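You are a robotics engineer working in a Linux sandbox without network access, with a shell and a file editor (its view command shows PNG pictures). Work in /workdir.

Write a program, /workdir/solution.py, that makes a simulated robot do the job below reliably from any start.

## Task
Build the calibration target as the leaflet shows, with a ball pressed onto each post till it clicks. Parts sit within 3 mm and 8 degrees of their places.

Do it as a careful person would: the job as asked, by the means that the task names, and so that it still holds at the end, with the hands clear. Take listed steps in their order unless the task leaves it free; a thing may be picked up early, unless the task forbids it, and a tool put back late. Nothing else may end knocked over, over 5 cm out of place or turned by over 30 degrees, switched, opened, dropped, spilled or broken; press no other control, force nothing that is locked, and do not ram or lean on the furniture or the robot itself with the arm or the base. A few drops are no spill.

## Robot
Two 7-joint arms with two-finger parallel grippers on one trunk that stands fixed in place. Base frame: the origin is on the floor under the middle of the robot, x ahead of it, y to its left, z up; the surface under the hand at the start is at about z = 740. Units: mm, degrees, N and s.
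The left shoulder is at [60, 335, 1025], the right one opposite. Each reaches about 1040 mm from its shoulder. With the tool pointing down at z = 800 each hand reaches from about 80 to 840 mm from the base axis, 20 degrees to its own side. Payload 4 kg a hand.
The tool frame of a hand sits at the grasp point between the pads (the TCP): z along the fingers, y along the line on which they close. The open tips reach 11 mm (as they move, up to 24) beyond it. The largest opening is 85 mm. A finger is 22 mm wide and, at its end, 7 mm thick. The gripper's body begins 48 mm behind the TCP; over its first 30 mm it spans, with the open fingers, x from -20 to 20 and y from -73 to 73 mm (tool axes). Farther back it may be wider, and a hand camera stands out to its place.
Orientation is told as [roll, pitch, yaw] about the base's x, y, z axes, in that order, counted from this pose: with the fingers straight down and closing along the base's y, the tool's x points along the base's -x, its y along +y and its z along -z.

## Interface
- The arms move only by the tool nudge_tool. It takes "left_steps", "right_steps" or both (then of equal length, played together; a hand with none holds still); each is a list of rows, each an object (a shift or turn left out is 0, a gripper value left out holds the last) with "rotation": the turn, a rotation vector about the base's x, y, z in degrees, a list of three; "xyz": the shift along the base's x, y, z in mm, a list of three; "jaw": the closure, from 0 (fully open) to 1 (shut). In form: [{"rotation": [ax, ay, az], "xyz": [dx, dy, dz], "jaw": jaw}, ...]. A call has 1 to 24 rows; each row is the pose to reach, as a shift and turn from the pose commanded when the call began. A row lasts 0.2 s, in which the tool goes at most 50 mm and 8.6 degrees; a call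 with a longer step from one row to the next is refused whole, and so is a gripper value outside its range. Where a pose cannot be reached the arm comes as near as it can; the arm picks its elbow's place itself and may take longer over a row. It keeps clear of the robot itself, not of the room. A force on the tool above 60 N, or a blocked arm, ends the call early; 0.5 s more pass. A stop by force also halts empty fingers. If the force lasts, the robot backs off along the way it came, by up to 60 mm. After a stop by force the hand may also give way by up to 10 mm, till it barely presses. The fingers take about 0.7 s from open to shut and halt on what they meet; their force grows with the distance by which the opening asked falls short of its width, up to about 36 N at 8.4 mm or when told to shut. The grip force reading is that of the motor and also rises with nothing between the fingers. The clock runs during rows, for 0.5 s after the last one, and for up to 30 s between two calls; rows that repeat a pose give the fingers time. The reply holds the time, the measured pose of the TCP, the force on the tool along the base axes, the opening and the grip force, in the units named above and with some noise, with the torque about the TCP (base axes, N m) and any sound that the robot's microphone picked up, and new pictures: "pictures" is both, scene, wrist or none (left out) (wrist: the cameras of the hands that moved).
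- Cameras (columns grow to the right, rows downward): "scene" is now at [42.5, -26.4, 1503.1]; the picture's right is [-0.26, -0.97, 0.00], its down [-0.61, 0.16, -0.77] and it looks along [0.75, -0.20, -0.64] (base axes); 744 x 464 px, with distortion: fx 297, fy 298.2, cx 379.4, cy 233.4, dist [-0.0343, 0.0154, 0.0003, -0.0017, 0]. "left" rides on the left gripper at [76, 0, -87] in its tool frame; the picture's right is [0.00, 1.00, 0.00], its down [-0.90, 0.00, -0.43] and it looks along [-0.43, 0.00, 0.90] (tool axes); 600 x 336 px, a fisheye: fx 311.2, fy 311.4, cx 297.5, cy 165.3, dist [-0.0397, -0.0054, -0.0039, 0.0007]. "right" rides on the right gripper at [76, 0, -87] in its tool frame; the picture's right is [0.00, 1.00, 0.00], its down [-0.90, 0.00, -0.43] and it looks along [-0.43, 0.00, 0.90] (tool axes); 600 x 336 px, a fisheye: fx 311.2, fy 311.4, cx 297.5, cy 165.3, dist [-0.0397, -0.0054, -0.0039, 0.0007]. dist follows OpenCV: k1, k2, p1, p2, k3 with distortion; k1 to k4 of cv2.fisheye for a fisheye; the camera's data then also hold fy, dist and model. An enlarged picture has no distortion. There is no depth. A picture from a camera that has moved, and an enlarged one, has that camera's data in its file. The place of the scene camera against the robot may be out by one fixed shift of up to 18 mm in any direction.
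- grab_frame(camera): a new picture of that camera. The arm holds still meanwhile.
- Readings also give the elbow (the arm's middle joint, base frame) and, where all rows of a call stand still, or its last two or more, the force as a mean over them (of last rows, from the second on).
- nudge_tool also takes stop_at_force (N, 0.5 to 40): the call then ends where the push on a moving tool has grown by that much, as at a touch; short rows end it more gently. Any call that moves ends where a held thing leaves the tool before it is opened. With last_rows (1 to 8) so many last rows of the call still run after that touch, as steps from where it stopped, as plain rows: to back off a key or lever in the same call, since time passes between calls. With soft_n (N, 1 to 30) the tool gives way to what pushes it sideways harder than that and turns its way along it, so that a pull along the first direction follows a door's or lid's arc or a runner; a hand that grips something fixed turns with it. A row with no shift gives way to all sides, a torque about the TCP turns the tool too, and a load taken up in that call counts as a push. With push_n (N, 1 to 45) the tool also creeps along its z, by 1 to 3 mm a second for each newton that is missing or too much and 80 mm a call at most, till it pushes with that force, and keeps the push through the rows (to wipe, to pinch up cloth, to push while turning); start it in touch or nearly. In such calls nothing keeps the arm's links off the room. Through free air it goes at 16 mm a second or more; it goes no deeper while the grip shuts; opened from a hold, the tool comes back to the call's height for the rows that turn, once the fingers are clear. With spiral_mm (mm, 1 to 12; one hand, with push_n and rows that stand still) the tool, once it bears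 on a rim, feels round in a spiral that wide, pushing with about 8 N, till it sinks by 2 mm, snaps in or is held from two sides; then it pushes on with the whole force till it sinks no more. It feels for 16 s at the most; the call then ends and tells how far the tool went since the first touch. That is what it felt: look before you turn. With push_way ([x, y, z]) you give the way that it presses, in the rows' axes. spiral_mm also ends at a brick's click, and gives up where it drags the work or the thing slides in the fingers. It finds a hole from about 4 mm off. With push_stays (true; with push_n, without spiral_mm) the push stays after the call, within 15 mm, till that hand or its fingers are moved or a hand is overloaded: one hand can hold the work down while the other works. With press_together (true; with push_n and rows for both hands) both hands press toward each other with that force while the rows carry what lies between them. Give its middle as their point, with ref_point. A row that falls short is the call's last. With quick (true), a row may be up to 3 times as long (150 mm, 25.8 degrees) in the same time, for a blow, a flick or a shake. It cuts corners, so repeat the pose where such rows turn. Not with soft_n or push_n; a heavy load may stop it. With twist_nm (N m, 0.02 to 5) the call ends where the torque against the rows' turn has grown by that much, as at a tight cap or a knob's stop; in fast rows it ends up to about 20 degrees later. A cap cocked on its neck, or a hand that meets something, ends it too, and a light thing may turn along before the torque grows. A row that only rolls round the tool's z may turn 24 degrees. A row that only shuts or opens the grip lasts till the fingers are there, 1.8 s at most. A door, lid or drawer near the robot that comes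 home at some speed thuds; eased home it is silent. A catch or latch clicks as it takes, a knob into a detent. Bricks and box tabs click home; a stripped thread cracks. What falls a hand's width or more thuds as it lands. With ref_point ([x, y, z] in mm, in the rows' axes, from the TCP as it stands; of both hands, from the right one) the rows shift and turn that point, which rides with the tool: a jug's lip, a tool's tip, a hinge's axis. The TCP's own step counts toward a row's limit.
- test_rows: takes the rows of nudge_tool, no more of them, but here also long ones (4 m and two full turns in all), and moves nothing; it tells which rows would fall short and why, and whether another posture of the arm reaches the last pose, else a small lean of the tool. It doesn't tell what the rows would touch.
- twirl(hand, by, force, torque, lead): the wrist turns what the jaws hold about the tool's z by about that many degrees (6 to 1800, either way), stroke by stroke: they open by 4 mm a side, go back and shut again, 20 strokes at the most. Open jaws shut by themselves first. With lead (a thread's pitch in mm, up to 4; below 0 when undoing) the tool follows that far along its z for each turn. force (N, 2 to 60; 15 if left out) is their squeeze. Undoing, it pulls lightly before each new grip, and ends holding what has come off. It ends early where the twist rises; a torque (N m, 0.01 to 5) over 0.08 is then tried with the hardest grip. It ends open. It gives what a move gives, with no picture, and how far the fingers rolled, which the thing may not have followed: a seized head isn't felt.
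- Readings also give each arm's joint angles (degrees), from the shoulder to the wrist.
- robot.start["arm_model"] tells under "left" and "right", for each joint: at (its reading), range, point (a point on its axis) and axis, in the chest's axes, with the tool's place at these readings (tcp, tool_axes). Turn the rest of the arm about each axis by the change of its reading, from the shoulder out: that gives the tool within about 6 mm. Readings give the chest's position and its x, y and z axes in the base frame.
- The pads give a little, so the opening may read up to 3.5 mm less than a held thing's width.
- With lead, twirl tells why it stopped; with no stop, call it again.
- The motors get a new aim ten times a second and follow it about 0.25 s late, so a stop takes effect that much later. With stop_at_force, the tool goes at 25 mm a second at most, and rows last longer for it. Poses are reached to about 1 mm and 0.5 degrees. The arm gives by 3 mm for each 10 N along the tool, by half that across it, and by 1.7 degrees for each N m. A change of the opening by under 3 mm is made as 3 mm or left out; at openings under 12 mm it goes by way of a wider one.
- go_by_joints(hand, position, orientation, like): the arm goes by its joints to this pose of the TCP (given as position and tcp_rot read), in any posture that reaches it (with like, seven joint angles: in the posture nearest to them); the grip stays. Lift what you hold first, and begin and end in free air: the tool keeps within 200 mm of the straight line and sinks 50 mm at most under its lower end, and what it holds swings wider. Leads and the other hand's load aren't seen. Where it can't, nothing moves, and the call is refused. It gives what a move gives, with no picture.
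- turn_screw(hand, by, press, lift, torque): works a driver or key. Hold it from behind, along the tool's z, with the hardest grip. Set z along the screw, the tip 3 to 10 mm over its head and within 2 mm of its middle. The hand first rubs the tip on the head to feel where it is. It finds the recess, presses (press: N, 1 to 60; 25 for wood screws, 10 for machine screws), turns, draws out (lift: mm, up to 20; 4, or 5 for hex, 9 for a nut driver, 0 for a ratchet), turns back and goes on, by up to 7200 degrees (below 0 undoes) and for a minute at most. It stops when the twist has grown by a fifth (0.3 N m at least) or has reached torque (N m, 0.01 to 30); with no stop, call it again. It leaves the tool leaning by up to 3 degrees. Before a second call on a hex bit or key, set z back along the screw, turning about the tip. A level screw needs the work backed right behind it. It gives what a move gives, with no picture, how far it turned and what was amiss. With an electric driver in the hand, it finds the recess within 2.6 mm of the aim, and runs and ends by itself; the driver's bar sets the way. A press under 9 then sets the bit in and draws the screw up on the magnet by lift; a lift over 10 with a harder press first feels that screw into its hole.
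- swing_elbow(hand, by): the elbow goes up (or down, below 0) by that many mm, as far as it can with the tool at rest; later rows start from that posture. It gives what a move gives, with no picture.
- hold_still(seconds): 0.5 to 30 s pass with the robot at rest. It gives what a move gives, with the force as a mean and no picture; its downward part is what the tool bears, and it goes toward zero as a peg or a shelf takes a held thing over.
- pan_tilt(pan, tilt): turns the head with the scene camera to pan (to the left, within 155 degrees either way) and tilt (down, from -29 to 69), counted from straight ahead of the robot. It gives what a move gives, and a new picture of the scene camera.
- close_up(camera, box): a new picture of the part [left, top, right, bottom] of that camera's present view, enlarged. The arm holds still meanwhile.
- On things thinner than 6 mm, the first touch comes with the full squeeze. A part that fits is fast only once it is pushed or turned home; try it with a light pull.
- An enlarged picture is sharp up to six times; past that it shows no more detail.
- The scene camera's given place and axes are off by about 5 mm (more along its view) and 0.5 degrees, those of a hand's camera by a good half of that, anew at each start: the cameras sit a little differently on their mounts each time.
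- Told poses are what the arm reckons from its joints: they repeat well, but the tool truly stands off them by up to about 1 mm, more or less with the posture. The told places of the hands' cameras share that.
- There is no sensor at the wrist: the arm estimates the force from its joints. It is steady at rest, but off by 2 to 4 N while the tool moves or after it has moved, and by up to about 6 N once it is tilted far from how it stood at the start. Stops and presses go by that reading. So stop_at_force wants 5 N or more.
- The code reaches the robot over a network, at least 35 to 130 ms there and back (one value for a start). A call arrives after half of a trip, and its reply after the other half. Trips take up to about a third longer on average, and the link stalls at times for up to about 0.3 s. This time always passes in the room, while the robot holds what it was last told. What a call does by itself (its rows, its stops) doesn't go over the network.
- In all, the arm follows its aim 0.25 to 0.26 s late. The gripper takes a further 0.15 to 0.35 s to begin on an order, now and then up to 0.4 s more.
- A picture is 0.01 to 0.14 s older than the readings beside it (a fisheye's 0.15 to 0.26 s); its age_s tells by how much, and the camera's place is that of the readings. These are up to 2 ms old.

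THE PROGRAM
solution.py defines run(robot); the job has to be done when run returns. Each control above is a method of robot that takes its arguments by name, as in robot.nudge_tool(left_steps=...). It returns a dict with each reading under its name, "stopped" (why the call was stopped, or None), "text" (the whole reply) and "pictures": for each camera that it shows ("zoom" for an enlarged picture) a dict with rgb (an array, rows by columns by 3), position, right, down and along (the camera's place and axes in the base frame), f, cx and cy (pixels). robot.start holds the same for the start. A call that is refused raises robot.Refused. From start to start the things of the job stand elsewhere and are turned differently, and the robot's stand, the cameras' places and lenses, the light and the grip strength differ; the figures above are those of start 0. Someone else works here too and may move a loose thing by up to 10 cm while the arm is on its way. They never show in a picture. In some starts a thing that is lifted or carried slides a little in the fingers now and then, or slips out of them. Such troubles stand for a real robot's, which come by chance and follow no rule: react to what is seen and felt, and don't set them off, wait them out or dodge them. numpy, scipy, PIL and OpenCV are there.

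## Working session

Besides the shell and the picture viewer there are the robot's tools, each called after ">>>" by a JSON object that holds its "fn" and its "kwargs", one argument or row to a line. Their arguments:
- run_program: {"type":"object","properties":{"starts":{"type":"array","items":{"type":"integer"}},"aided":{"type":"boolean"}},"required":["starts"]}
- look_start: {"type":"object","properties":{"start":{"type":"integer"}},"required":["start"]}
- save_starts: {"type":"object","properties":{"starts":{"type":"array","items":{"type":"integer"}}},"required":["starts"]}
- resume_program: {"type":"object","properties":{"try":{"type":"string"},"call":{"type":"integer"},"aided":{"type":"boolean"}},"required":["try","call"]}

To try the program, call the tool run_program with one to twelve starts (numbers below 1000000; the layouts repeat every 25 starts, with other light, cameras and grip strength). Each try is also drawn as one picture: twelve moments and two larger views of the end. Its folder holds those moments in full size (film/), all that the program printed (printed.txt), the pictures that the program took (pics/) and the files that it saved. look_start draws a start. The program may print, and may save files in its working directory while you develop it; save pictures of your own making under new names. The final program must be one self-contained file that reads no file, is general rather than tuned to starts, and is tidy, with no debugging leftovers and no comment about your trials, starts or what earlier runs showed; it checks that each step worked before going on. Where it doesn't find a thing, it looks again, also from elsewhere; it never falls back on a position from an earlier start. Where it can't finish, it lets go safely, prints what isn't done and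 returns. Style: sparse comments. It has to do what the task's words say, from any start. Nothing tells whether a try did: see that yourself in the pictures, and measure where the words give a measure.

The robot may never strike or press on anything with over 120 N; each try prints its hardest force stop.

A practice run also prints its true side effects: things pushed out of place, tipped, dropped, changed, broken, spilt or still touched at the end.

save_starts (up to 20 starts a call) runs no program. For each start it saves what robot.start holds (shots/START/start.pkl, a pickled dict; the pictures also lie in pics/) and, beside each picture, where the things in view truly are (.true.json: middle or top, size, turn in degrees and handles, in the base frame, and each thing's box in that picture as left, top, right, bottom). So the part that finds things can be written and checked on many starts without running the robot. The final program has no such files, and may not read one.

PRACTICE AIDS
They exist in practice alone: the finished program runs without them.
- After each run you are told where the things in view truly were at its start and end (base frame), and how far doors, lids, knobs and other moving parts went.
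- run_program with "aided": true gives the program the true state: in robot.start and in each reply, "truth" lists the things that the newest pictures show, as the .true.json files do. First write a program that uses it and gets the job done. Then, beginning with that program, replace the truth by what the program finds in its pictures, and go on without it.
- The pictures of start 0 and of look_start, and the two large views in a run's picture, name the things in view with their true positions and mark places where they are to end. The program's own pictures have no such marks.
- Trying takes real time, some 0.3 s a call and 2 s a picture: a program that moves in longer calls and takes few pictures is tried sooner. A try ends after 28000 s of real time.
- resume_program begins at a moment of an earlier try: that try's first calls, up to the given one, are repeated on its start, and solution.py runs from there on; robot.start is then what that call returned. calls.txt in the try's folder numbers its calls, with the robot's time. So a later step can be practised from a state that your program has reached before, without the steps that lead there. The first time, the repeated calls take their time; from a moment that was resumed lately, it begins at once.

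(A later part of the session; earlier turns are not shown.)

View /workdir/pics/m.png

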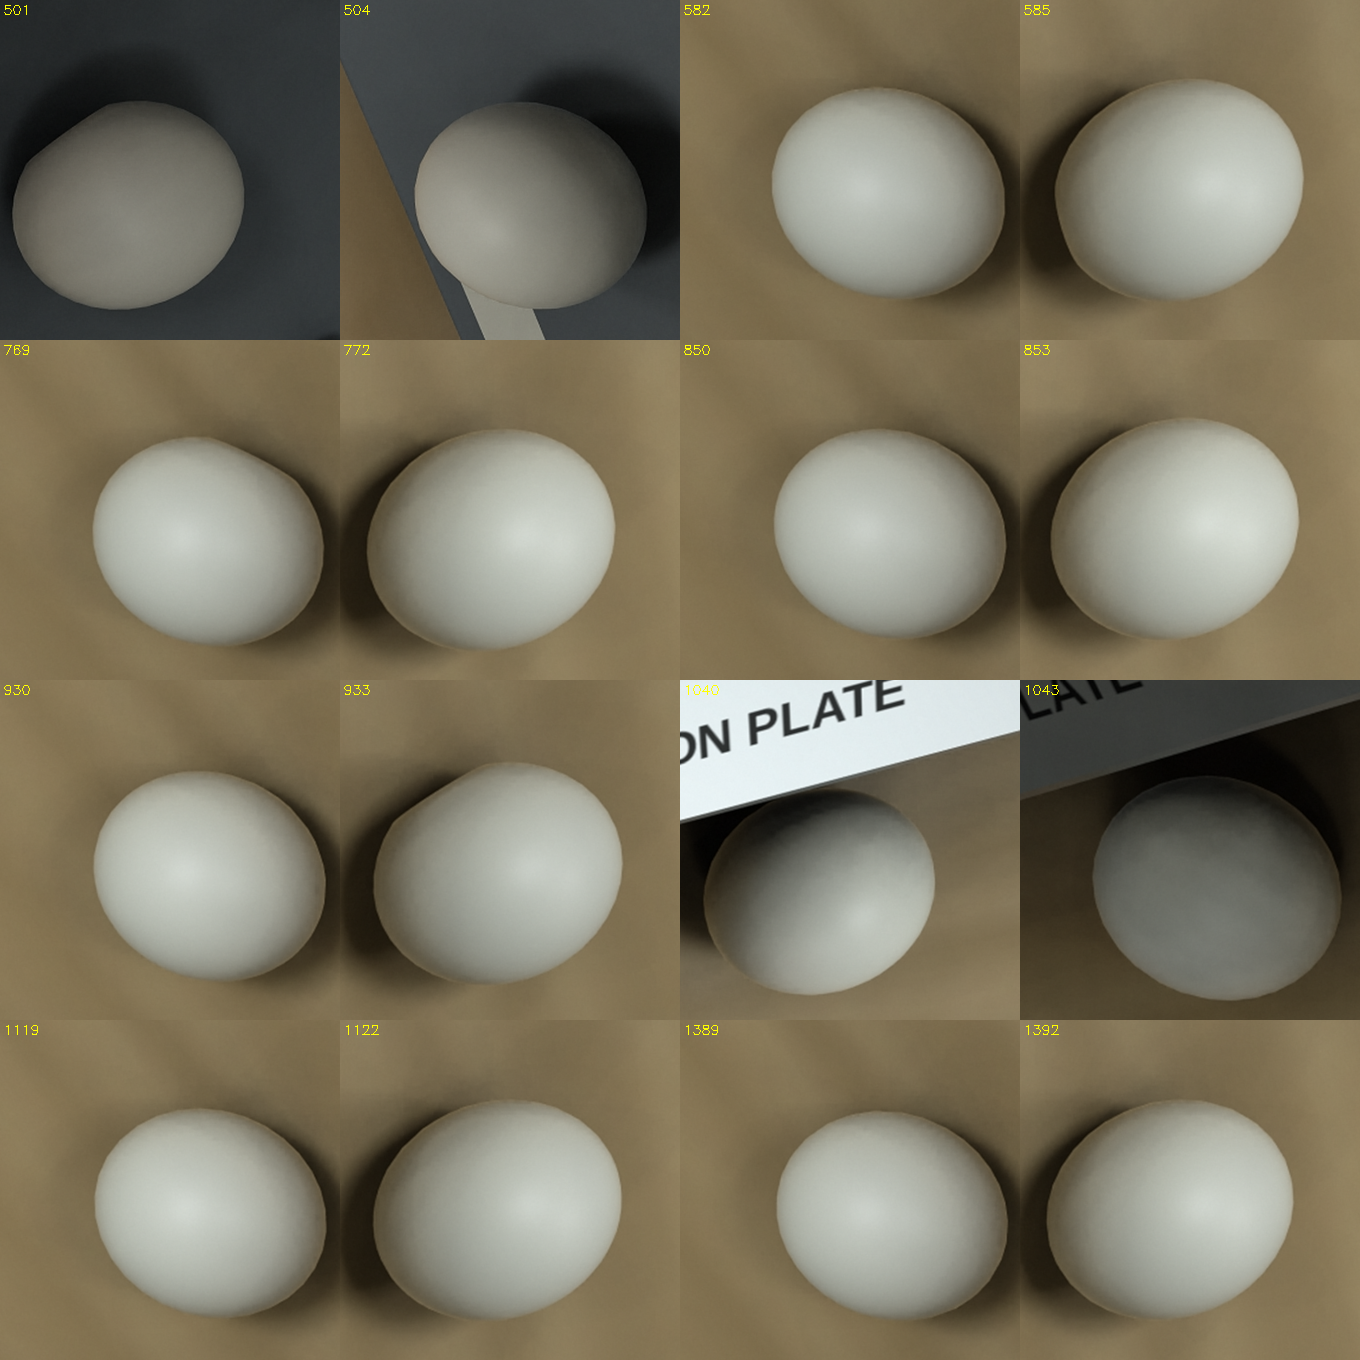

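```bash
cd /workdir && ./mk.sh && wc -l src/*.py solution.py && cat mk.sh && cat src/10_base.py src/20_shapes.py
```

```text
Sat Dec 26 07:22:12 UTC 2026
   117 src/10_base.py
   183 src/20_shapes.py
   224 src/30_vision.py
   275 src/40_arm.py
   252 src/50_plan.py
   319 src/60_survey.py
   266 src/70_bench.py
   272 src/80_job.py
    32 src/devlog.py
    22 src/e1.py
    23 src/e2.py
    50 src/e3.py
    39 src/e4.py
    44 src/x0.py
    25 src/xlib.py
  1940 solution.py
  4083 total
#!/bin/bash
cd /workdir
if [ "$1" = final ]; then cat src/[1-8]*.py > solution.py; else f=""; for a in "$@"; do f="$f src/$a.py"; done; cat src/[1-8]*.py $f src/devlog.py > solution.py; fi
python3 -c "import runpy;runpy.run_path('solution.py')" && date
"""Builds the calibration target: tile, four posts, then a ball pressed onto each post."""
import collections
import functools
import itertools

import cv2
import numpy as np
from scipy.spatial import ConvexHull
from scipy.spatial.transform import Rotation

# ---------------------------------------------------------------- geometry

X, Y, Z = np.eye(3)
DOWN = np.diag([-1.0, 1.0, -1.0])
HANDS = ("left", "right")


class Trouble(Exception):
    """A step did not work."""


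def unit(v):
    return v / (np.linalg.norm(v, axis=-1, keepdims=True) + 1e-12)


def turn(vector):
    return Rotation.from_rotvec(np.array(vector, float), degrees=True).as_matrix()


def turn_of(R):
    return Rotation.from_matrix(R).as_rotvec(degrees=True)


def angle(a, b):
    return np.degrees(np.arccos(np.clip(np.sum(unit(a) * unit(b), -1), -1, 1)))


def swing(a, b):
    """The shortest rotation that takes direction a to b."""
    axis = np.cross(a, b)
    return turn(unit(axis if np.linalg.norm(axis) > 1e-9 else np.cross(a, [0.6, 0.8, 0])) * angle(a, b))


def wrap(degrees, period=360.0):
    return (degrees + period / 2) % period - period / 2


def pose(p=(0, 0, 0), R=None):
    p, R = np.asarray(p, float), np.eye(3) if R is None else R
    T = np.zeros(np.broadcast_shapes(p.shape[:-1], R.shape[:-2]) + (4, 4))
    T[..., :3, :3], T[..., :3, 3], T[..., 3, 3] = R, p, 1
    return T


def inv(T):
    return np.linalg.inv(T)


def place(T, points):
    return np.asarray(points) @ np.swapaxes(T[..., :3, :3], -1, -2) + (T[..., None, :3, 3] if T.ndim > 2 else T[:3, 3])


def shifted(T, d):
    return pose(T[..., :3, 3] + d, T[..., :3, :3])


def heading(T):
    return np.degrees(np.arctan2(T[1, 0], T[0, 0]))


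def tilt(T):
    return angle(T[..., :3, 2], Z)


def twist(A, B):
    """The angle of the turn between two poses."""
    return np.degrees(np.arccos(np.clip((np.sum(A[..., :3, :3] * B[..., :3, :3], (-1, -2)) - 1) / 2, -1, 1)))


def turned(T, angles):
    return [T @ pose(R=turn(Z * a)) for a in angles]


def leaning(tilts, step):
    """Upright, and tipped by these angles in all directions about a level y axis."""
    return [np.eye(3)] + [turn(Z * way) @ turn(Y * t) for t in tilts for way in range(0, 360, step)]


def ngon(n, inradius, first=0.0):
    a = np.radians(first + 360.0 * np.arange(n) / n)
    return inradius / np.cos(np.pi / n) * np.c_[np.cos(a), np.sin(a)]


def disc(radius, n=24):
    return ngon(n, radius * (1 + np.cos(np.pi / n)) / 2)


def rectangle(length, width):
    return np.array([[1, 1], [-1, 1], [-1, -1], [1, -1]]) * [length / 2, width / 2]


def grown(outline, by):
    """A convex, anticlockwise outline with its sides moved outward."""
    along = unit(np.roll(outline, -1, 0) - outline)
    a = np.c_[along[:, 1], -along[:, 0]]
    b = np.roll(a, 1, 0)
    return outline + by * (a + b) / (1 + np.sum(a * b, 1))[:, None]


def at_height(outline, z):
    return np.c_[outline, np.full(len(outline), z)]


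def corners(low, high):
    return np.array([[x, y, z] for x in (low[0], high[0]) for y in (low[1], high[1]) for z in (low[2], high[2])], float)


# ---------------------------------------------------------------- shapes of the things

TABLE, WOOD = 740.0, np.array([156.0, 135, 104])
PLATE_SIZE, PLATE_HEIGHT = (176.0, 120.0), 22.0
SOCKET_DEPTH, POCKET_DEPTH = 12.0, 6.0
FOOT_HEIGHT, SHAFT_RADIUS, PIN_RADIUS, PIN_LENGTH = 15.0, 7.0, 3.0, 8.0
TILE_OUTLINE = np.array([[22.0, 22], [-22, 22], [-22, -10], [-10, -22], [22, -22]])
TILE_HEIGHT, SQUARE = 18.0, 9.0
BLACK_SQUARES = SQUARE * (np.array([[1, 3], [3, 3], [0, 2], [2, 2], [1, 1], [3, 1], [2, 0]]) - 1.5)
BALL_RADIUS, BALL_FLAT, BALL_HOLE = 14.0, 12.0, 3.2
BOARD_SIZE, BOARD_HEIGHT = 220.0, 9.0
RIM = 1.0
BOARDS = ("post board", "ball board")
# Length, outline of the foot, its symmetry in degrees and the socket's place on the plate.
POSTS = {
    "blue": (90.0, disc(10.0), 15.0, (62.0, 36.0)),
    "green": (74.0, ngon(3, 7.0), 120.0, (-62.0, 36.0)),
    "yellow": (58.0, ngon(6, 9.24), 60.0, (62.0, -36.0)),
    "red": (42.0, ngon(4, 8.0, 45), 90.0, (-62.0, -36.0)),
}


def width_of(name):
    """How wide a part is where it is gripped."""
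    return {"ball": 2 * BALL_RADIUS, "tile": 44.0}.get(name, 2 * SHAFT_RADIUS)


def strokes(starts, ends, spacing):
    """Points along line segments, with the index of their segment."""
    counts = np.maximum(1, np.round(np.linalg.norm(ends - starts, axis=1) / spacing)).astype(int)
    index = np.repeat(np.arange(len(starts)), counts)
    share = np.concatenate([(np.arange(n) + 0.5) / n for n in counts])
    return starts[index] + share[:, None] * (ends - starts)[index], index


class Solid:
    """A convex body."""

    def __init__(self, points, spacing=None):
        hull = ConvexHull(points)
        self.points, self.middle = points, points.mean(0)
        self.planes = np.unique(hull.equations.round(6), axis=0)
        if spacing:
            normal = hull.equations[:, :3]
            rows = [(*np.delete(hull.simplices[i], k), i, j) for i, near in enumerate(hull.neighbors)
                    for k, j in enumerate(near) if i < j and normal[i] @ normal[j] < 0.9999]
            a, b, i, j = np.array(rows).T
            self.samples, k = strokes(points[a], points[b], spacing)
            self.along = unit(points[b] - points[a])[k]
            self.faces = np.stack([normal[i][k], normal[j][k]])

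    def crossed(self, eye, points):
        """Where the rays from eye (0) through the points (1) enter the body; inf if they miss."""
        slope = (points - eye) @ self.planes[:, :3].T
        t = -(self.planes[:, :3] @ eye + self.planes[:, 3]) / np.where(np.abs(slope) < 1e-9, 1e-9, slope)
        enter = np.where(slope < -1e-9, t, 0).max(1)
        return np.where(enter < np.where(slope < -1e-9, np.inf, t).min(1), enter, np.inf)


def prism(outline, low, high, spacing=None, bevel_low=0.0, bevel_high=0.0):
    rings = [at_height(outline, low + bevel_low), at_height(outline, high - bevel_high)]
    rings += [at_height(grown(outline, -b), z) for b, z in ((bevel_low, low), (bevel_high, high)) if b]
    return Solid(np.vstack(rings), spacing)


# Kinds of edge: any step in colour, the outline of a coloured body, the first step beyond a plain face, dark to light.
PLAIN, COLOURED, FACE, DARK = range(4)


def drawn(outline, z, spacing, kind, hole=False):
    """Edge samples round a level outline: points, tangents, ways outward and kinds."""
    ring = at_height(outline, z)
    points, k = strokes(ring, np.roll(ring, -1, 0), spacing)
    along = unit(np.roll(ring, -1, 0) - ring)[k]
    return points, along, np.cross(along, Z) * (-1 if hole else 1), np.full(len(points), kind)


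def joined(parts):
    return tuple(np.concatenate(column) for column in zip(*parts))


class Shape:
    """A thing made of convex solids, with lines on its top face."""

    def __init__(self, name, solids, cover, lines=None, coloured=0, middle=None):
        self.name, self.solids, self.cover, self.lines, self.coloured = name, solids, cover, lines, coloured
        self.points = np.vstack([s.points for s in cover])
        self.body = np.vstack([s.points for s in solids or cover])
        self.middle = (self.points.min(0) + self.points.max(0)) / 2 if middle is None else middle

    def edges(self, eye):
        found = [self.lines] if self.lines and eye[2] > self.lines[0][0, 2] else []
        for n, solid in enumerate(self.solids):
            facing = np.sum(solid.faces * (eye - solid.samples), -1) > 0
            outline = facing[0] != facing[1]
            keep = outline | (facing.all(0) & (np.sum(solid.faces[0] * solid.faces[1], -1) < 0.8))
            points, along, outline = solid.samples[keep], solid.along[keep], outline[keep]
            seen = np.ones(len(points), bool)
            for m, other in enumerate(self.solids):
                if m != n:
                    t = other.crossed(eye, points)
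                    seen &= t > 1 - 1e-4
                    outline &= np.isinf(t) | (m >= self.coloured)
            kind = np.where(outline & (n < self.coloured), COLOURED, PLAIN)
            found.append((points[seen], along[seen], unit(points - solid.middle)[seen], kind[seen]))
        return joined(found)


class BallShape(Shape):
    """Its origin is the sphere's centre; the flat and the hole face along -z."""

    def __init__(self):
        levels = np.linspace(-BALL_FLAT, BALL_RADIUS - 0.3, 7)
        skin = np.vstack([at_height(ngon(10, np.sqrt(BALL_RADIUS ** 2 - z * z)), z) for z in levels])
        super().__init__("ball", [], [Solid(skin)], middle=np.zeros(3))

    def edges(self, eye):
        radius = BALL_RADIUS - 0.04
        near = radius / np.linalg.norm(eye)
        out = unit(at_height(disc(1, 90), 0)) @ swing(Z, eye).T
        points = radius * (near * unit(eye) + np.sqrt(1 - near ** 2) * out)
        keep = points[:, 2] > -BALL_FLAT
        return points[keep], np.cross(out, unit(eye))[keep], out[keep], np.full(keep.sum(), PLAIN)


def post_shape(name):
    length, foot = POSTS[name][:2]
    top = length - PIN_LENGTH
    solids = [prism(foot, 0, FOOT_HEIGHT, 0.8, bevel_low=0.7),
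              prism(disc(SHAFT_RADIUS), FOOT_HEIGHT, top, 1.5, bevel_high=1.0),
              prism(disc(PIN_RADIUS, 16), top, length, 1.0, bevel_high=1.0)]
    cover = [prism(grown(foot if len(foot) < 8 else ngon(10, 10.0), 0.4), 0, FOOT_HEIGHT + 0.4),
             prism(ngon(10, SHAFT_RADIUS + 0.3), FOOT_HEIGHT, top + 0.4), prism(ngon(8, PIN_RADIUS + 0.3), top, length + 0.4)]
    return Shape(name, solids, cover, coloured=2, middle=Z * length / 2)


def tile_shape():
    squares = [drawn(rectangle(SQUARE, SQUARE) + c, TILE_HEIGHT, 2.25, DARK) for c in BLACK_SQUARES]
    return Shape("tile", [prism(TILE_OUTLINE, 0, TILE_HEIGHT, 3.0)],
                 [prism(grown(TILE_OUTLINE, 0.4), 0, TILE_HEIGHT + 0.4)], joined(squares))


def plate_shape():
    """Its origin is the middle of its top face."""
    lines = [drawn(grown(rectangle(*PLATE_SIZE), -0.8), 0, 4.0, FACE), drawn(grown(TILE_OUTLINE, RIM), 0, 2.5, FACE, True)]
    lines += [drawn(grown(foot, RIM) + socket, 0, 1.5, FACE, True) for _, foot, _, socket in POSTS.values()]
    return Shape("plate", [], [prism(rectangle(*PLATE_SIZE), -PLATE_HEIGHT, 0)], joined(lines))


def board_shape(name, radii, height, spots):
    """A board with a label, and with rings or pegs on it."""
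    slab = prism(rectangle(BOARD_SIZE, BOARD_SIZE), 0, BOARD_HEIGHT, 8.0)
    lines = [drawn(rectangle(92, 10) - [0, 101], BOARD_HEIGHT, 5.0, DARK, True)]
    lines += [drawn(disc(r, 16) + spot, BOARD_HEIGHT + height, 7.0, PLAIN) for r, spot in zip(radii, spots) if r > 5]
    bumps = [prism(ngon(12, r) + spot, 0, BOARD_HEIGHT + height) for r, spot in zip(radii, spots)]
    return Shape(name, [slab], [slab] + bumps, joined(lines))


def leaflet_shape(half=210.0, back=145.0, high=266.5, stand=192.0):
    """Its origin is under the middle of its lower edge; it leans back along y, on a stand."""
    card = np.array([[-half, 0, 2], [half, 0, 2], [half, back, high], [-half, back, high]])
    points, k = strokes(card, np.roll(card, -1, 0), 8.0)
    lines = points, unit(np.roll(card, -1, 0) - card)[k], np.array([Z, -X, -Z, X])[k], np.full(len(k), DARK)
    return Shape("leaflet", [], [Solid(np.vstack([card, corners([-half, 0, 0], [half, stand, 1])]))], lines)


def pads_shape(half=42.5, tip=11.5, rounding=6.0, rubber=1.3, length=37.5, side=11.0):
    """The edges of the open finger pads that the hand's camera sees, in the tool's frame turned upward."""
    heel, straight = tip - length, tip - rounding - 1
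    x, z = np.array([side, tip]) + rounding * (unit(np.array([87.0 + tip, 76 - side])) - 1)
    edges = [([-side, half, heel + 1], [-side, half, straight], -Y), ([-4, half, tip], [4, half, tip], -Y),
             ([x, half + 0.7, z], [x, half + 7, z], Z), ([side, half + rubber, heel + 1], [side, half + rubber, straight], Y),
             ([side, half + 2, heel], [side, half + 7, heel], Z), ([-side, half + 0.3, heel], [-side, half + 3, heel], -Z)]
    a, b, out = (np.vstack([np.array(column) * [1, s, 1] @ DOWN for s in (1, -1)]) for column in zip(*edges))
    points, k = strokes(a, b, 0.6)
    return Shape("pads", [], [Solid(points)], (points, unit(b - a)[k], out[k], np.full(len(points), DARK)))


SHAPES = {s.name: s for s in [plate_shape(), tile_shape(), BallShape(), pads_shape(), *map(post_shape, POSTS),
                              board_shape("post board", (15.5, 19, 16.5, 16), 8.0, rectangle(100, 95) + [0, 2.5]),
                              board_shape("ball board", (3, 3, 3, 3), 6.0, rectangle(60, 95) + [-40, 2.5]), leaflet_shape()]}
```

```bash
cd /workdir && cat src/30_vision.py src/40_arm.py
```

```text
# ---------------------------------------------------------------- fitting shapes to pictures

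def spread(image, radius):
    return cv2.dilate(image, cv2.getStructuringElement(cv2.MORPH_ELLIPSE, (2 * int(round(radius)) + 1,) * 2))


def colour_share(name, rgb):
    """How surely, from 0 to 1, these colours are those of that post."""
    r, g, b = np.moveaxis(np.log(np.maximum(rgb, 0) + 8), -1, 0)
    if name == "red":
        excess = (r - np.maximum(g, b) - 0.55) / 0.3
    elif name == "green":
        excess = (g - np.maximum(r, b) - 0.15) / 0.25
    elif name == "blue":
        excess = np.minimum((b - r - 0.45) / 0.3, (b - g - 0.15) / 0.2)
    else:
        excess = np.minimum((g - b - 0.85) / 0.35, np.minimum(0.75 - (r - g), r - g + 0.15) / 0.15)
    return np.clip(excess, 0, 1)


class View:
    """A picture without distortion, the camera's pose and the solids that may hide things in it."""

    def __init__(self, picture, T):
        self.rgb = cv2.GaussianBlur(picture["rgb"].astype(np.float32), (0, 0), 0.7)
        self.f, self.centre = picture["f"], np.array([picture["cx"], picture["cy"]]) - 0.5
        self.T, self.screens, self.memory = T, [], {}

    @property
    def eye(self):
        return self.T[:3, 3]

    @property
    def aim(self):
        """The point of the table in the middle of the picture."""
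        return self.on_level(np.array(self.rgb.shape[1::-1]) / 2, TABLE)

    def project(self, points):
        q = (points - self.eye) @ self.T[:3, :3]
        return q[..., :2] / np.maximum(q[..., 2:], 1e-3) * self.f + self.centre

    def scale(self, point):
        """Pixels to the millimetre there."""
        return self.f / max((point - self.eye) @ self.T[:3, 2], 1.0)

    def rays(self, pixels):
        flat = (np.asarray(pixels, float) - self.centre) / self.f
        return unit(np.concatenate([flat, np.ones_like(flat[..., :1])], -1) @ self.T[:3, :3].T)

    def on_level(self, pixels, z):
        rays = self.rays(pixels)
        return self.eye + rays * (z - self.eye[2]) / np.minimum(rays[..., 2:], -1e-3)

    def inside(self, pixels, margin=2):
        return np.all((pixels > margin) & (pixels < np.array(self.rgb.shape[1::-1]) - 1 - margin), -1)

    def sample(self, pixels, image=None):
        return cv2.remap(self.rgb if image is None else image, pixels.astype(np.float32), None,
                         cv2.INTER_LINEAR, borderMode=cv2.BORDER_REPLICATE)

    def edginess(self, shrink):
        """For six directions, how clearly the shrunken picture has an edge across it."""
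        if shrink not in self.memory:
            image = cv2.resize(self.rgb, None, fx=shrink, fy=shrink, interpolation=cv2.INTER_AREA)
            slope = np.stack(np.gradient(image, axis=(1, 0)), -1) / (np.linalg.norm(image, axis=-1) + 40)[..., None, None]
            size = [np.linalg.norm(slope @ np.float32([np.cos(a), np.sin(a)]), axis=-1) for a in np.arange(6) * np.pi / 6]
            clear = [np.maximum(size[k] - size[k - 3], 0) for k in range(6)]
            self.memory[shrink] = [cv2.GaussianBlur(cv2.dilate(c / (c + 0.03), np.ones((3, 3))), (0, 0), 1.0) for c in clear]
        return self.memory[shrink]

    def hidden(self, points):
        hidden = np.zeros(len(points), bool)
        for solid, T in self.screens:
            back = inv(T)
            hidden |= solid.crossed(place(back, self.eye), place(back, points)) < 1
        return hidden

    def silhouette(self, solids, T, mask=None):
        mask = np.zeros(self.rgb.shape[:2], np.uint8) if mask is None else mask
        for solid in solids:
            pixels = np.clip(self.project(place(T, solid.points)), -2e4, 2e4)
            cv2.fillConvexPoly(mask, cv2.convexHull(np.round(pixels * 8).astype(np.int32)), 1, shift=3)
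        return mask


class Marks:
    """The steps in colour that lie across a shape's edges, within reach (mm) of where a pose puts them."""

    def __init__(self, view, shape, T, reach):
        points, along, out, kind = shape.edges(place(inv(T), view.eye))
        world = place(T, points)
        keep = view.inside(view.project(world), 3) & ~view.hidden(world)
        self.view, self.points, self.kind = view, points[keep], kind[keep]
        self.scale = view.scale(place(T, shape.middle))
        self.count = len(self.points)
        if not self.count:
            return
        self.pixels = view.project(world[keep])
        step = view.project(place(T, self.points + 0.1 * along[keep])) - self.pixels
        self.weight = np.clip(np.linalg.norm(step, axis=1) / (0.1 * self.scale), 0.2, 1)
        tangent = unit(step)
        outward = view.project(place(T, self.points + 0.1 * out[keep])) - self.pixels
        self.normal = tangent[:, ::-1] * [1, -1]
        self.normal *= np.where(np.sum(self.normal * outward, 1) < 0, -1, 1)[:, None]
        self.offsets, self.strength = self.search(shape, tangent, int(np.ceil(max(reach * self.scale, 2.5))))

    def search(self, shape, tangent, span):
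        pad = int(max(4, 1.2 * self.scale))
        steps = np.arange(-span - pad - 2, span + pad + 3)
        line = self.pixels[:, None] + steps[None, :, None] * self.normal[:, None]
        lanes = [self.view.sample(line + k * tangent[:, None]) for k in (-1.5, 0, 1.5)]
        profile = sum(lanes) / 3
        slope = np.gradient(profile, axis=1)
        size = np.linalg.norm(slope, axis=-1)
        contrast = size / (np.linalg.norm(profile, axis=-1) + 40)
        askew = np.linalg.norm(lanes[2] - lanes[0], axis=-1) / (3 * size + 1e-6)
        strength = contrast ** 2 / (contrast ** 2 + 0.012 ** 2) / (1 + (askew / 0.45) ** 4)
        kind = self.kind[:, None]
        if shape.coloured:
            share = colour_share(shape.name, profile)
            within, beyond = np.max([np.roll(share, k, 1) for k in (3, pad)], 0), np.roll(share, -3, 1)
            strength *= np.where(kind == COLOURED, (0.5 + 0.5 * within) * (1 - 0.6 * beyond), 1)
        before = np.max([np.roll(contrast, k, 1) for k in range(3, pad + 1)], 0)
        strength *= np.where(kind == FACE, 1 - 0.8 * before ** 2 / (before ** 2 + 0.018 ** 2), 1)
        strength *= np.where(kind == DARK, np.clip(slope.sum(-1) / (size + 1e-6), 0, 1) * np.clip(contrast / 0.08, 0, 1), 1)
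        left, right = np.roll(size, 1, 1), np.roll(size, -1, 1)
        strength *= (size >= left) & (size > right) & (np.abs(steps) <= span)
        exact = steps + np.clip((right - left) / (2 * np.maximum(2 * size - left - right, 1e-6)), -0.5, 0.5)
        best = np.argsort(-strength * np.exp(-0.3 * (steps / span) ** 2), 1)[:, :4]
        return np.take_along_axis(exact, best, 1), np.take_along_axis(strength, best, 1)

    def match(self, T, width):
        """For each edge point: how far (mm) the likeliest step lies, and how much that counts."""
        moved = np.sum((self.view.project(place(T, self.points)) - self.pixels) * self.normal, 1)
        miss = (self.offsets - moved[:, None]) / self.scale
        vote = self.strength / (1 + (miss / max(width, 0.8 / self.scale)) ** 2) ** 2
        best = vote.argmax(1)[:, None]
        return np.take_along_axis(miss, best, 1)[:, 0], np.take_along_axis(vote, best, 1)[:, 0]

    def slopes(self, T, pivot):
        """How the edge points move across their edges for a shift (mm) and a turn about pivot (degrees)."""
        world = place(T, self.points)
        q = (world - self.view.eye) @ self.view.T[:3, :3]
        across = np.c_[self.normal, -np.sum(self.normal * q[:, :2], 1) / q[:, 2]] * self.view.f / q[:, 2:] / self.scale
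        across = across @ self.view.T[:3, :3].T
        return np.c_[across, np.radians(np.cross(world - pivot, across))]


def fit(views, shape, T, slack, reaches=(4.0, 2.0, 1.0, 0.5), axes=None, pivot=None):
    """Moves a shape onto its edges in the views. Gives its pose, the share of edge found and the number of edge points.

    slack tells how far it may shift along (mm) and turn about (degrees) the axes.
    """
    start, pivot = T, shape.middle if pivot is None else pivot
    both = np.kron(np.eye(2), np.eye(3) if axes is None else axes)
    prior = both @ np.diag(1 / np.square(slack)) @ both.T
    for reach in reaches:
        marks = [m for m in (Marks(view, shape, T, reach) for view in views) if m.count]
        for width in (0.7, 0.55, 0.4, 0.3, 0.3):
            centre = place(T, pivot)
            gone = np.r_[centre - place(start, pivot), turn_of(T[:3, :3] @ start[:3, :3].T)]
            H, g = prior.copy(), -prior @ gone
            for m in marks:
                miss, vote = m.match(T, width * reach)
                J = m.slopes(T, centre)
                weight = vote * m.weight * np.where(m.kind == PLAIN, 0.4, 1) / (0.3 + 0.5 / m.scale) ** 2
                H += J.T @ (J * weight[:, None])
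                g += J.T @ (weight * miss)
            step = np.linalg.solve(H, g)
            T = pose(centre + step[:3], turn(step[3:])) @ shifted(T, -centre)
    return (T, *agreement(views, shape, T))


def votes(view, shape, T, radius, count):
    """The likeliest shifts of a shape across the line of sight by up to radius (mm), as pairs of a score and a pose."""
    marks = Marks(view, shape, T, 0.5)
    if not marks.count:
        return [(0.0, T)]
    shrink = min(1.0, round(1.3 / marks.scale, 2))
    span = int(radius * marks.scale * shrink) + 1
    total = np.zeros((2 * span + 1, 2 * span + 1), np.float32)
    sector = np.round(np.arctan2(marks.normal[:, 1], marks.normal[:, 0]) * 6 / np.pi).astype(int) % 6
    for k in np.unique(sector):
        response = np.pad(view.edginess(shrink)[k], span + 1)
        for u, v in np.round(marks.pixels[sector == k] * shrink).astype(int):
            total += response[v + 1:v + 2 * span + 2, u + 1:u + 2 * span + 2]
    return [(total[v, u] / marks.count, shifted(T, view.T[:3, :2] @ [u - span, v - span] / (shrink * marks.scale)))
            for u, v in peaks(total, 2, count)]


def peaks(image, radius, count):
    """The pixels of the highest peaks."""
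    found = np.argwhere((image == spread(image, radius)) & (image > image.min()))
    return found[np.argsort(-image[tuple(found.T)])[:count], ::-1]


def slides(view, shape, T, radius, count=3):
    return [T for _, T in votes(view, shape, T, radius, count)] or [T]


def lowered(view, shape, T, z):
    """The pose moved along the line of sight till its origin is at that height."""
    ray = place(T, shape.middle) - view.eye
    return shifted(T, ray * (z - T[2, 3]) / ray[2])


def level_slides(view, shape, T, radius, count=3):
    return [lowered(view, shape, moved, T[2, 3]) for moved in slides(view, shape, T, radius, count)]


def best_fit(views, shape, starts, slack, **options):
    return max((fit(views, shape, T, slack, **options) for T in starts), key=lambda found: found[1])


def agreement(views, shape, T):
    found = total = count = 0
    for m in (Marks(view, shape, T, 0.8) for view in views):
        if m.count:
            weight = m.weight * np.where(m.kind == PLAIN, 0.4, 1)
            found += weight @ m.match(T, max(0.45, 1.3 / m.scale))[1]
            total, count = total + weight.sum(), count + m.count
    return found / max(total, 1e-6), count


# ---------------------------------------------------------------- the robot

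CAMERA_MOUNT = pose([76.0, 0, -87], turn(Y * -25.5) @ turn(Z * 90))
FULL_OPENING, GAP = 85.0, 7.5


def tip_depth(opening):
    """How far the fingertips reach beyond the TCP."""
    return 11 + np.sqrt(57.15 ** 2 - (opening / 2 - 5.5) ** 2) - 43.5


def finger_solids(opening):
    half, tip = opening / 2, tip_depth(opening)
    pad = corners([-11, half, tip - 38], [11, half + 7.5, tip])
    back = np.vstack([corners([-8, half + 7, tip - 16], [8, half + 8, tip - 15]), corners([-14, half + 2, tip - 46], [14, half + 15, tip - 36])])
    links = np.vstack([corners([-14, half + 8, tip - 52], [14, half + 30, tip - 36]), corners([-20, half + 4, tip - 52], [20, half + 14, tip - 38]),
                       corners([-20, 8, -100], [20, 68, -78])])
    return [Solid(points * [1, side, 1]) for side in (1, -1) for points in (pad, back, links)]


BODY_SOLIDS = [Solid(corners([-20, -20, -80], [20, 20, -48])), prism(disc(39, 12), -142, -78), prism(disc(47, 12), -355, -142),
               Solid(corners([-56, -19, -132], [-30, 19, -86])), Solid(corners([30, -47, -186], [84, 47, -137])),
               Solid(place(CAMERA_MOUNT, corners([-14, -14, -27], [14, 14, 1])))]


def skin(solids, spacing):
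    """Points on the surfaces of solids."""
    points = []
    for solid in solids:
        for a, b, c in solid.points[ConvexHull(solid.points).simplices]:
            n = int(max(np.linalg.norm([b - a, c - a, c - b], axis=1)) / spacing) + 1
            points += [a + (i * (b - a) + j * (c - a)) / n for i in range(n + 1) for j in range(n + 1 - i)]
    points = np.vstack([s.points for s in solids] + [np.array(points)])
    count = sum(len(s.points) for s in solids)
    first = np.unique(np.round(points[count:] / spacing), axis=0, return_index=True)[1]
    return np.vstack([points[:count], points[count:][first]])


BODY_SKIN = skin(BODY_SOLIDS, 14.0)


@functools.cache
def hand_skin(opening):
    """Points on the pads, which reach farther as they close, and on the rest of the hand."""
    fingers = finger_solids(opening)
    pads = skin(fingers[0::3], 5.0) + Z * (tip_depth(max(opening - 15, 0)) - tip_depth(opening))
    return pads, np.vstack([skin(fingers[1::3] + fingers[2::3], 11.0), BODY_SKIN])


def lean_and_yaw(R):
    lean = swing(-Z, R[:, 2])
    return turn_of(lean), heading(lean.T @ R @ DOWN)


def between(A, B, extra_yaw=0.0, step=40.0, step_turn=7.0):
    """Tool poses from A (left out) to B."""
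    (lean_a, yaw_a), (lean_b, yaw_b) = lean_and_yaw(A[:3, :3]), lean_and_yaw(B[:3, :3])
    way, lean, yaw = B[:3, 3] - A[:3, 3], lean_b - lean_a, wrap(yaw_b - yaw_a) + extra_yaw
    n = int(max(np.linalg.norm(way) / step, (np.linalg.norm(lean) + abs(yaw)) / step_turn)) + 1
    s = np.arange(1, n + 1)[:, None] / n
    return pose(A[:3, 3] + s * way, turn(lean_a + s * lean) @ turn((yaw_a + s * yaw) * Z) @ DOWN)


def pixel_box(lens, points, T):
    """The box round these points in a picture of that fisheye at pose T, kept inside the picture."""
    q = place(inv(T), points)
    radius = np.hypot(q[:, 0], q[:, 1])
    ray = np.arctan2(radius, q[:, 2])
    bent = ray * (1 + lens["dist"][0] * ray ** 2 + lens["dist"][1] * ray ** 4)
    pixels = q[:, :2] * (bent / (radius + 1e-9))[:, None] * lens["f"] + [lens["cx"], lens["cy"]]
    size = np.array(lens["rgb"].shape[1::-1])
    half = np.clip(np.ptp(pixels, axis=0).max() / 2, 25, size.min() / 2 - 1)
    middle = np.clip((pixels.min(0) + pixels.max(0)) / 2, half + 0.5, size - half - 0.5)
    return np.r_[middle - half, middle + half].tolist()


def told_pose(picture):
    axes = np.array([picture["right"], picture["down"], picture["along"]]).T
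    return pose(picture["position"], Rotation.from_matrix(axes).as_matrix())


class Link:
    """The robot's controls, its latest readings and what it has heard."""

    def __init__(self, robot):
        self.robot, self.readings, self.heard = robot, dict(robot.start), ""

    def __call__(self, control, **arguments):
        try:
            reply = getattr(self.robot, control)(**arguments)
        except self.robot.Refused as refusal:
            raise Trouble(f"{control} was refused: {refusal}")
        self.readings.update(reply)
        self.heard += f" {reply.get('heard', '')}"
        return reply


class Arm:
    UPPER, FORE, WRIST = 420.8, 314.3, 309.5
    SWIVELS = (20.0, 0.0, 45.0)

    def __init__(self, link, name):
        self.link, self.name, self.side = link, name, 1 if name == "left" else -1
        self.lens = link.robot.start["pictures"][name]
        self.shoulder = np.add(link.readings["chest position"], link.robot.start["arm_model"][name]["point"][1])
        self.mount, self.gains, self.still = CAMERA_MOUNT, np.ones(3), True
        self.part, self.grip, self.unreached = None, None, []
        self.rest = pose([300, 570 * self.side, 1060], turn(X * -18 * self.side) @ turn(Z * 75 * self.side) @ DOWN)

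    def reading(self, what):
        return np.array(self.link.readings[f"{self.name}_{what}"], float)

    @property
    def pose(self):
        return pose(self.reading("position"), Rotation.from_euler("xyz", self.reading("tcp_rot"), degrees=True).as_matrix() @ DOWN)

    @property
    def opening(self):
        return float(self.reading("gripper_width"))

    @property
    def twisted(self):
        """Whether the shoulder has turned over, which leaves its first joint little room."""
        return self.reading("joint angles")[1] < 0

    def joints(self, T, swivel):
        """Joint angles for tool poses with the elbow swung outward from the top, and the elbow's height."""
        R = T[..., :3, :3] @ np.diag([-1.0, -1, 1])
        wrist = T[..., :3, 3] - self.WRIST * R[..., 2] - self.shoulder
        span = np.linalg.norm(wrist, axis=-1, keepdims=True)
        line = wrist / span
        up = unit(Z - line * line[..., 2:])
        aside = np.cos(np.radians(swivel)) * up + np.sin(np.radians(swivel)) * self.side * np.cross(up, line)
        spread = np.clip((self.UPPER ** 2 + span ** 2 - self.FORE ** 2) / (2 * self.UPPER * span), -1, 0.99999)
        upper = spread * line + np.sqrt(1 - spread ** 2) * aside
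        fore = unit(wrist - self.UPPER * upper)
        hinge = unit(np.cross(upper, fore))
        level = unit(np.cross(Z, upper))
        M = np.stack([np.cross(hinge, fore), hinge, fore], -2) @ R
        q = np.degrees(np.stack([
            -np.arctan2(upper[..., 1], upper[..., 0]), np.arccos(upper[..., 2]),
            np.arctan2(np.sum(np.cross(level, hinge) * upper, -1), np.sum(level * hinge, -1)),
            np.arccos(np.clip((span[..., 0] ** 2 - self.UPPER ** 2 - self.FORE ** 2) / (2 * self.UPPER * self.FORE), -1, 1)),
            np.arctan2(M[..., 1, 2], M[..., 0, 2]), np.arccos(np.clip(M[..., 2, 2], -1, 1)),
            np.arctan2(M[..., 2, 1], -M[..., 2, 0])], -1))
        q[..., 0::2] *= self.side
        return q, self.shoulder[2] + self.UPPER * upper[..., 2]

    def margins(self, T, swivel, roll=True):
        q = self.joints(T, swivel)[0]
        room = [q[..., 3] - 15, 143 - q[..., 3], 116 - q[..., 5], q[..., 5] - 10, 170 - np.abs(q[..., 4])]
        wrist = (T[..., :3, 3] - self.WRIST * T[..., :3, 2]) * [1, 1, 0]
        room += [(np.linalg.norm(wrist - body * [1, -1, 0], axis=-1) - 200) / 4 for body in (self.shoulder, 0 * Z)]
        return np.min(room + ([165 - np.abs(q[..., 6])] if roll else []), 0)

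    def ease(self, T, roll=True):
        """Degrees left to the nearest joint limit at these tool poses."""
        return np.max([self.margins(T, s, roll) - abs(s - self.SWIVELS[0]) / 5 for s in self.SWIVELS], 0)

    def posture(self, T):
        return self.joints(T, max(self.SWIVELS, key=lambda s: min(self.margins(T, s), 25) - abs(s - self.SWIVELS[0]) / 5))

    def drawn_in(self, T, by):
        """The pose moved toward the shoulder by that much, or by more if it is out of reach."""
        wrist = T[:3, 3] - self.WRIST * T[:3, 2] - self.shoulder
        out = np.hypot(wrist[0], wrist[1])
        most = np.sqrt(max((self.UPPER + self.FORE - 8) ** 2 - wrist[2] ** 2, 0))
        return shifted(T, -wrist * [1, 1, 0] / out * max(min(by, out - 380), out - most, 0))

    def path(self, start, stations, step):
        """Tool poses from start through the stations, turning the way round that the last joint allows."""
        roll, poses = self.reading("joint angles")[6], []
        for goal in stations:
            if poses and np.allclose(start, goal, atol=0.01):
                continue
            options = []
            for extra in (0, 360, -360):
                way = between(start, goal, extra, step, step / 40 * 4 + 3)
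                rolls = np.unwrap(self.joints(np.r_[[start], way], self.SWIVELS[0])[0][:, 6], period=360)
                end = rolls[-1] - rolls[0] + roll + wrap(rolls[0] - roll)
                options.append((abs(end - self.posture(goal)[0][6]), way, end))
            _, way, roll = min(options, key=lambda option: option[0])
            poses.append(way)
            start = goal
        return np.concatenate(poses)

    def follow(self, poses, **options):
        """Runs through the poses, a row each. Tells whether it was stopped."""
        base = self.pose
        for first in range(0, len(poses), 24):
            chunk = poses[first:first + 24]
            rows = [{"xyz": (T[:3, 3] - base[:3, 3]).tolist(), "rotation": turn_of(T[:3, :3] @ base[:3, :3].T).tolist()} for T in chunk]
            stopped = self.link("nudge_tool", **{self.name + "_steps": rows}, **options)["stopped"]
            base, self.still = chunk[-1], False
            if "left the tool" in str(stopped):
                self.settle()
            self.check_hold()
            if stopped or not self.is_at(base, 4.0, 2.0):
                break
        return bool(stopped)

    def move(self, goal, step=40.0):
        for _ in range(3):
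            if self.follow(between(self.pose, goal, step=step)):
                raise Trouble(f"the {self.name} hand was stopped")
            if self.is_at(goal, 2.0):
                return

    def feel(self, goal, step, force):
        """Goes gently toward a pose. Tells whether it met something."""
        return self.follow(between(self.pose, goal, step=step), stop_at_force=force)

    def rise(self, by):
        self.move(shifted(self.pose, Z * by), step=12.0)

    def press(self, force, rows=6, **options):
        self.follow([self.pose] * rows, push_n=force, push_way=[0, 0, -1], **options)

    def check_hold(self):
        if self.part and self.opening < width_of(self.part.name) - 6:
            raise Trouble(f"the {self.release().name} part slipped out of the {self.name} hand")

    def release(self):
        part, self.part = self.part, None
        self.set_opening(width_of(part.name) + 2 * GAP)
        return part

    def is_at(self, T, distance=3.0, degrees=1.5):
        now = self.pose
        return np.linalg.norm(now[:3, 3] - T[:3, 3]) < distance and twist(now, T) < degrees

    def jump(self, goal):
        """Goes to a pose in free air by the joints, into the preferred posture."""
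        angles = Rotation.from_matrix(goal[:3, :3] @ DOWN).as_euler("xyz", degrees=True)
        self.link("go_by_joints", hand=self.name, position=goal[:3, 3].tolist(), orientation=angles.tolist(),
                  like=self.posture(goal)[0].tolist())
        self.still = False

    def raise_elbow(self):
        low = self.posture(self.pose)[1] - self.reading("elbow")[2]
        if low > 50:
            self.link("swing_elbow", hand=self.name, by=float(low))

    def set_opening(self, opening):
        if abs(opening - self.opening) > 2:
            self.link("nudge_tool", **{self.name + "_steps": [{"jaw": float(np.clip(1 - opening / FULL_OPENING, 0, 1))}]})
            self.still = False

    def settle(self):
        if not self.still:
            self.link("hold_still", seconds=0.5)
            self.still = True
            self.check_hold()

    def look(self, points):
        """An enlarged picture of these points by the hand's camera."""
        self.settle()
        T = self.pose @ self.mount
        picture = self.link("close_up", camera=self.name, box=pixel_box(self.lens, points, T))["pictures"]["zoom"]
        view = View(picture, T)
        view.rgb *= self.gains
        view.screens = [(solid, self.pose) for solid in finger_solids(max(self.opening - 1, 0)) + BODY_SOLIDS[:2]]
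        return view

    def calibrate(self):
        """Finds the camera's place on the hand from the open pads. Gives the share of edge found and that place."""
        views = [self.look(place(self.pose, corners([-14, y - 10, -28], [14, y + 10, 14]))) for y in (46, -46)]
        for view in views:
            view.T, view.screens = CAMERA_MOUNT, []
        pads, upward = SHAPES["pads"], pose(R=DOWN)
        starts = [shifted(slides(view, pads, upward, 14, 1)[0], view.T[:3, 2] * depth) for view in views for depth in (-4, 0, 4)]
        T, share, _ = best_fit(views, pads, starts, [9, 9, 9, 0.3, 0.3, 0.3], reaches=(6, 3, 1.5, 0.7, 0.4), pivot=DOWN @ CAMERA_MOUNT[:3, 3])
        return share, inv(T @ upward) @ CAMERA_MOUNT
```

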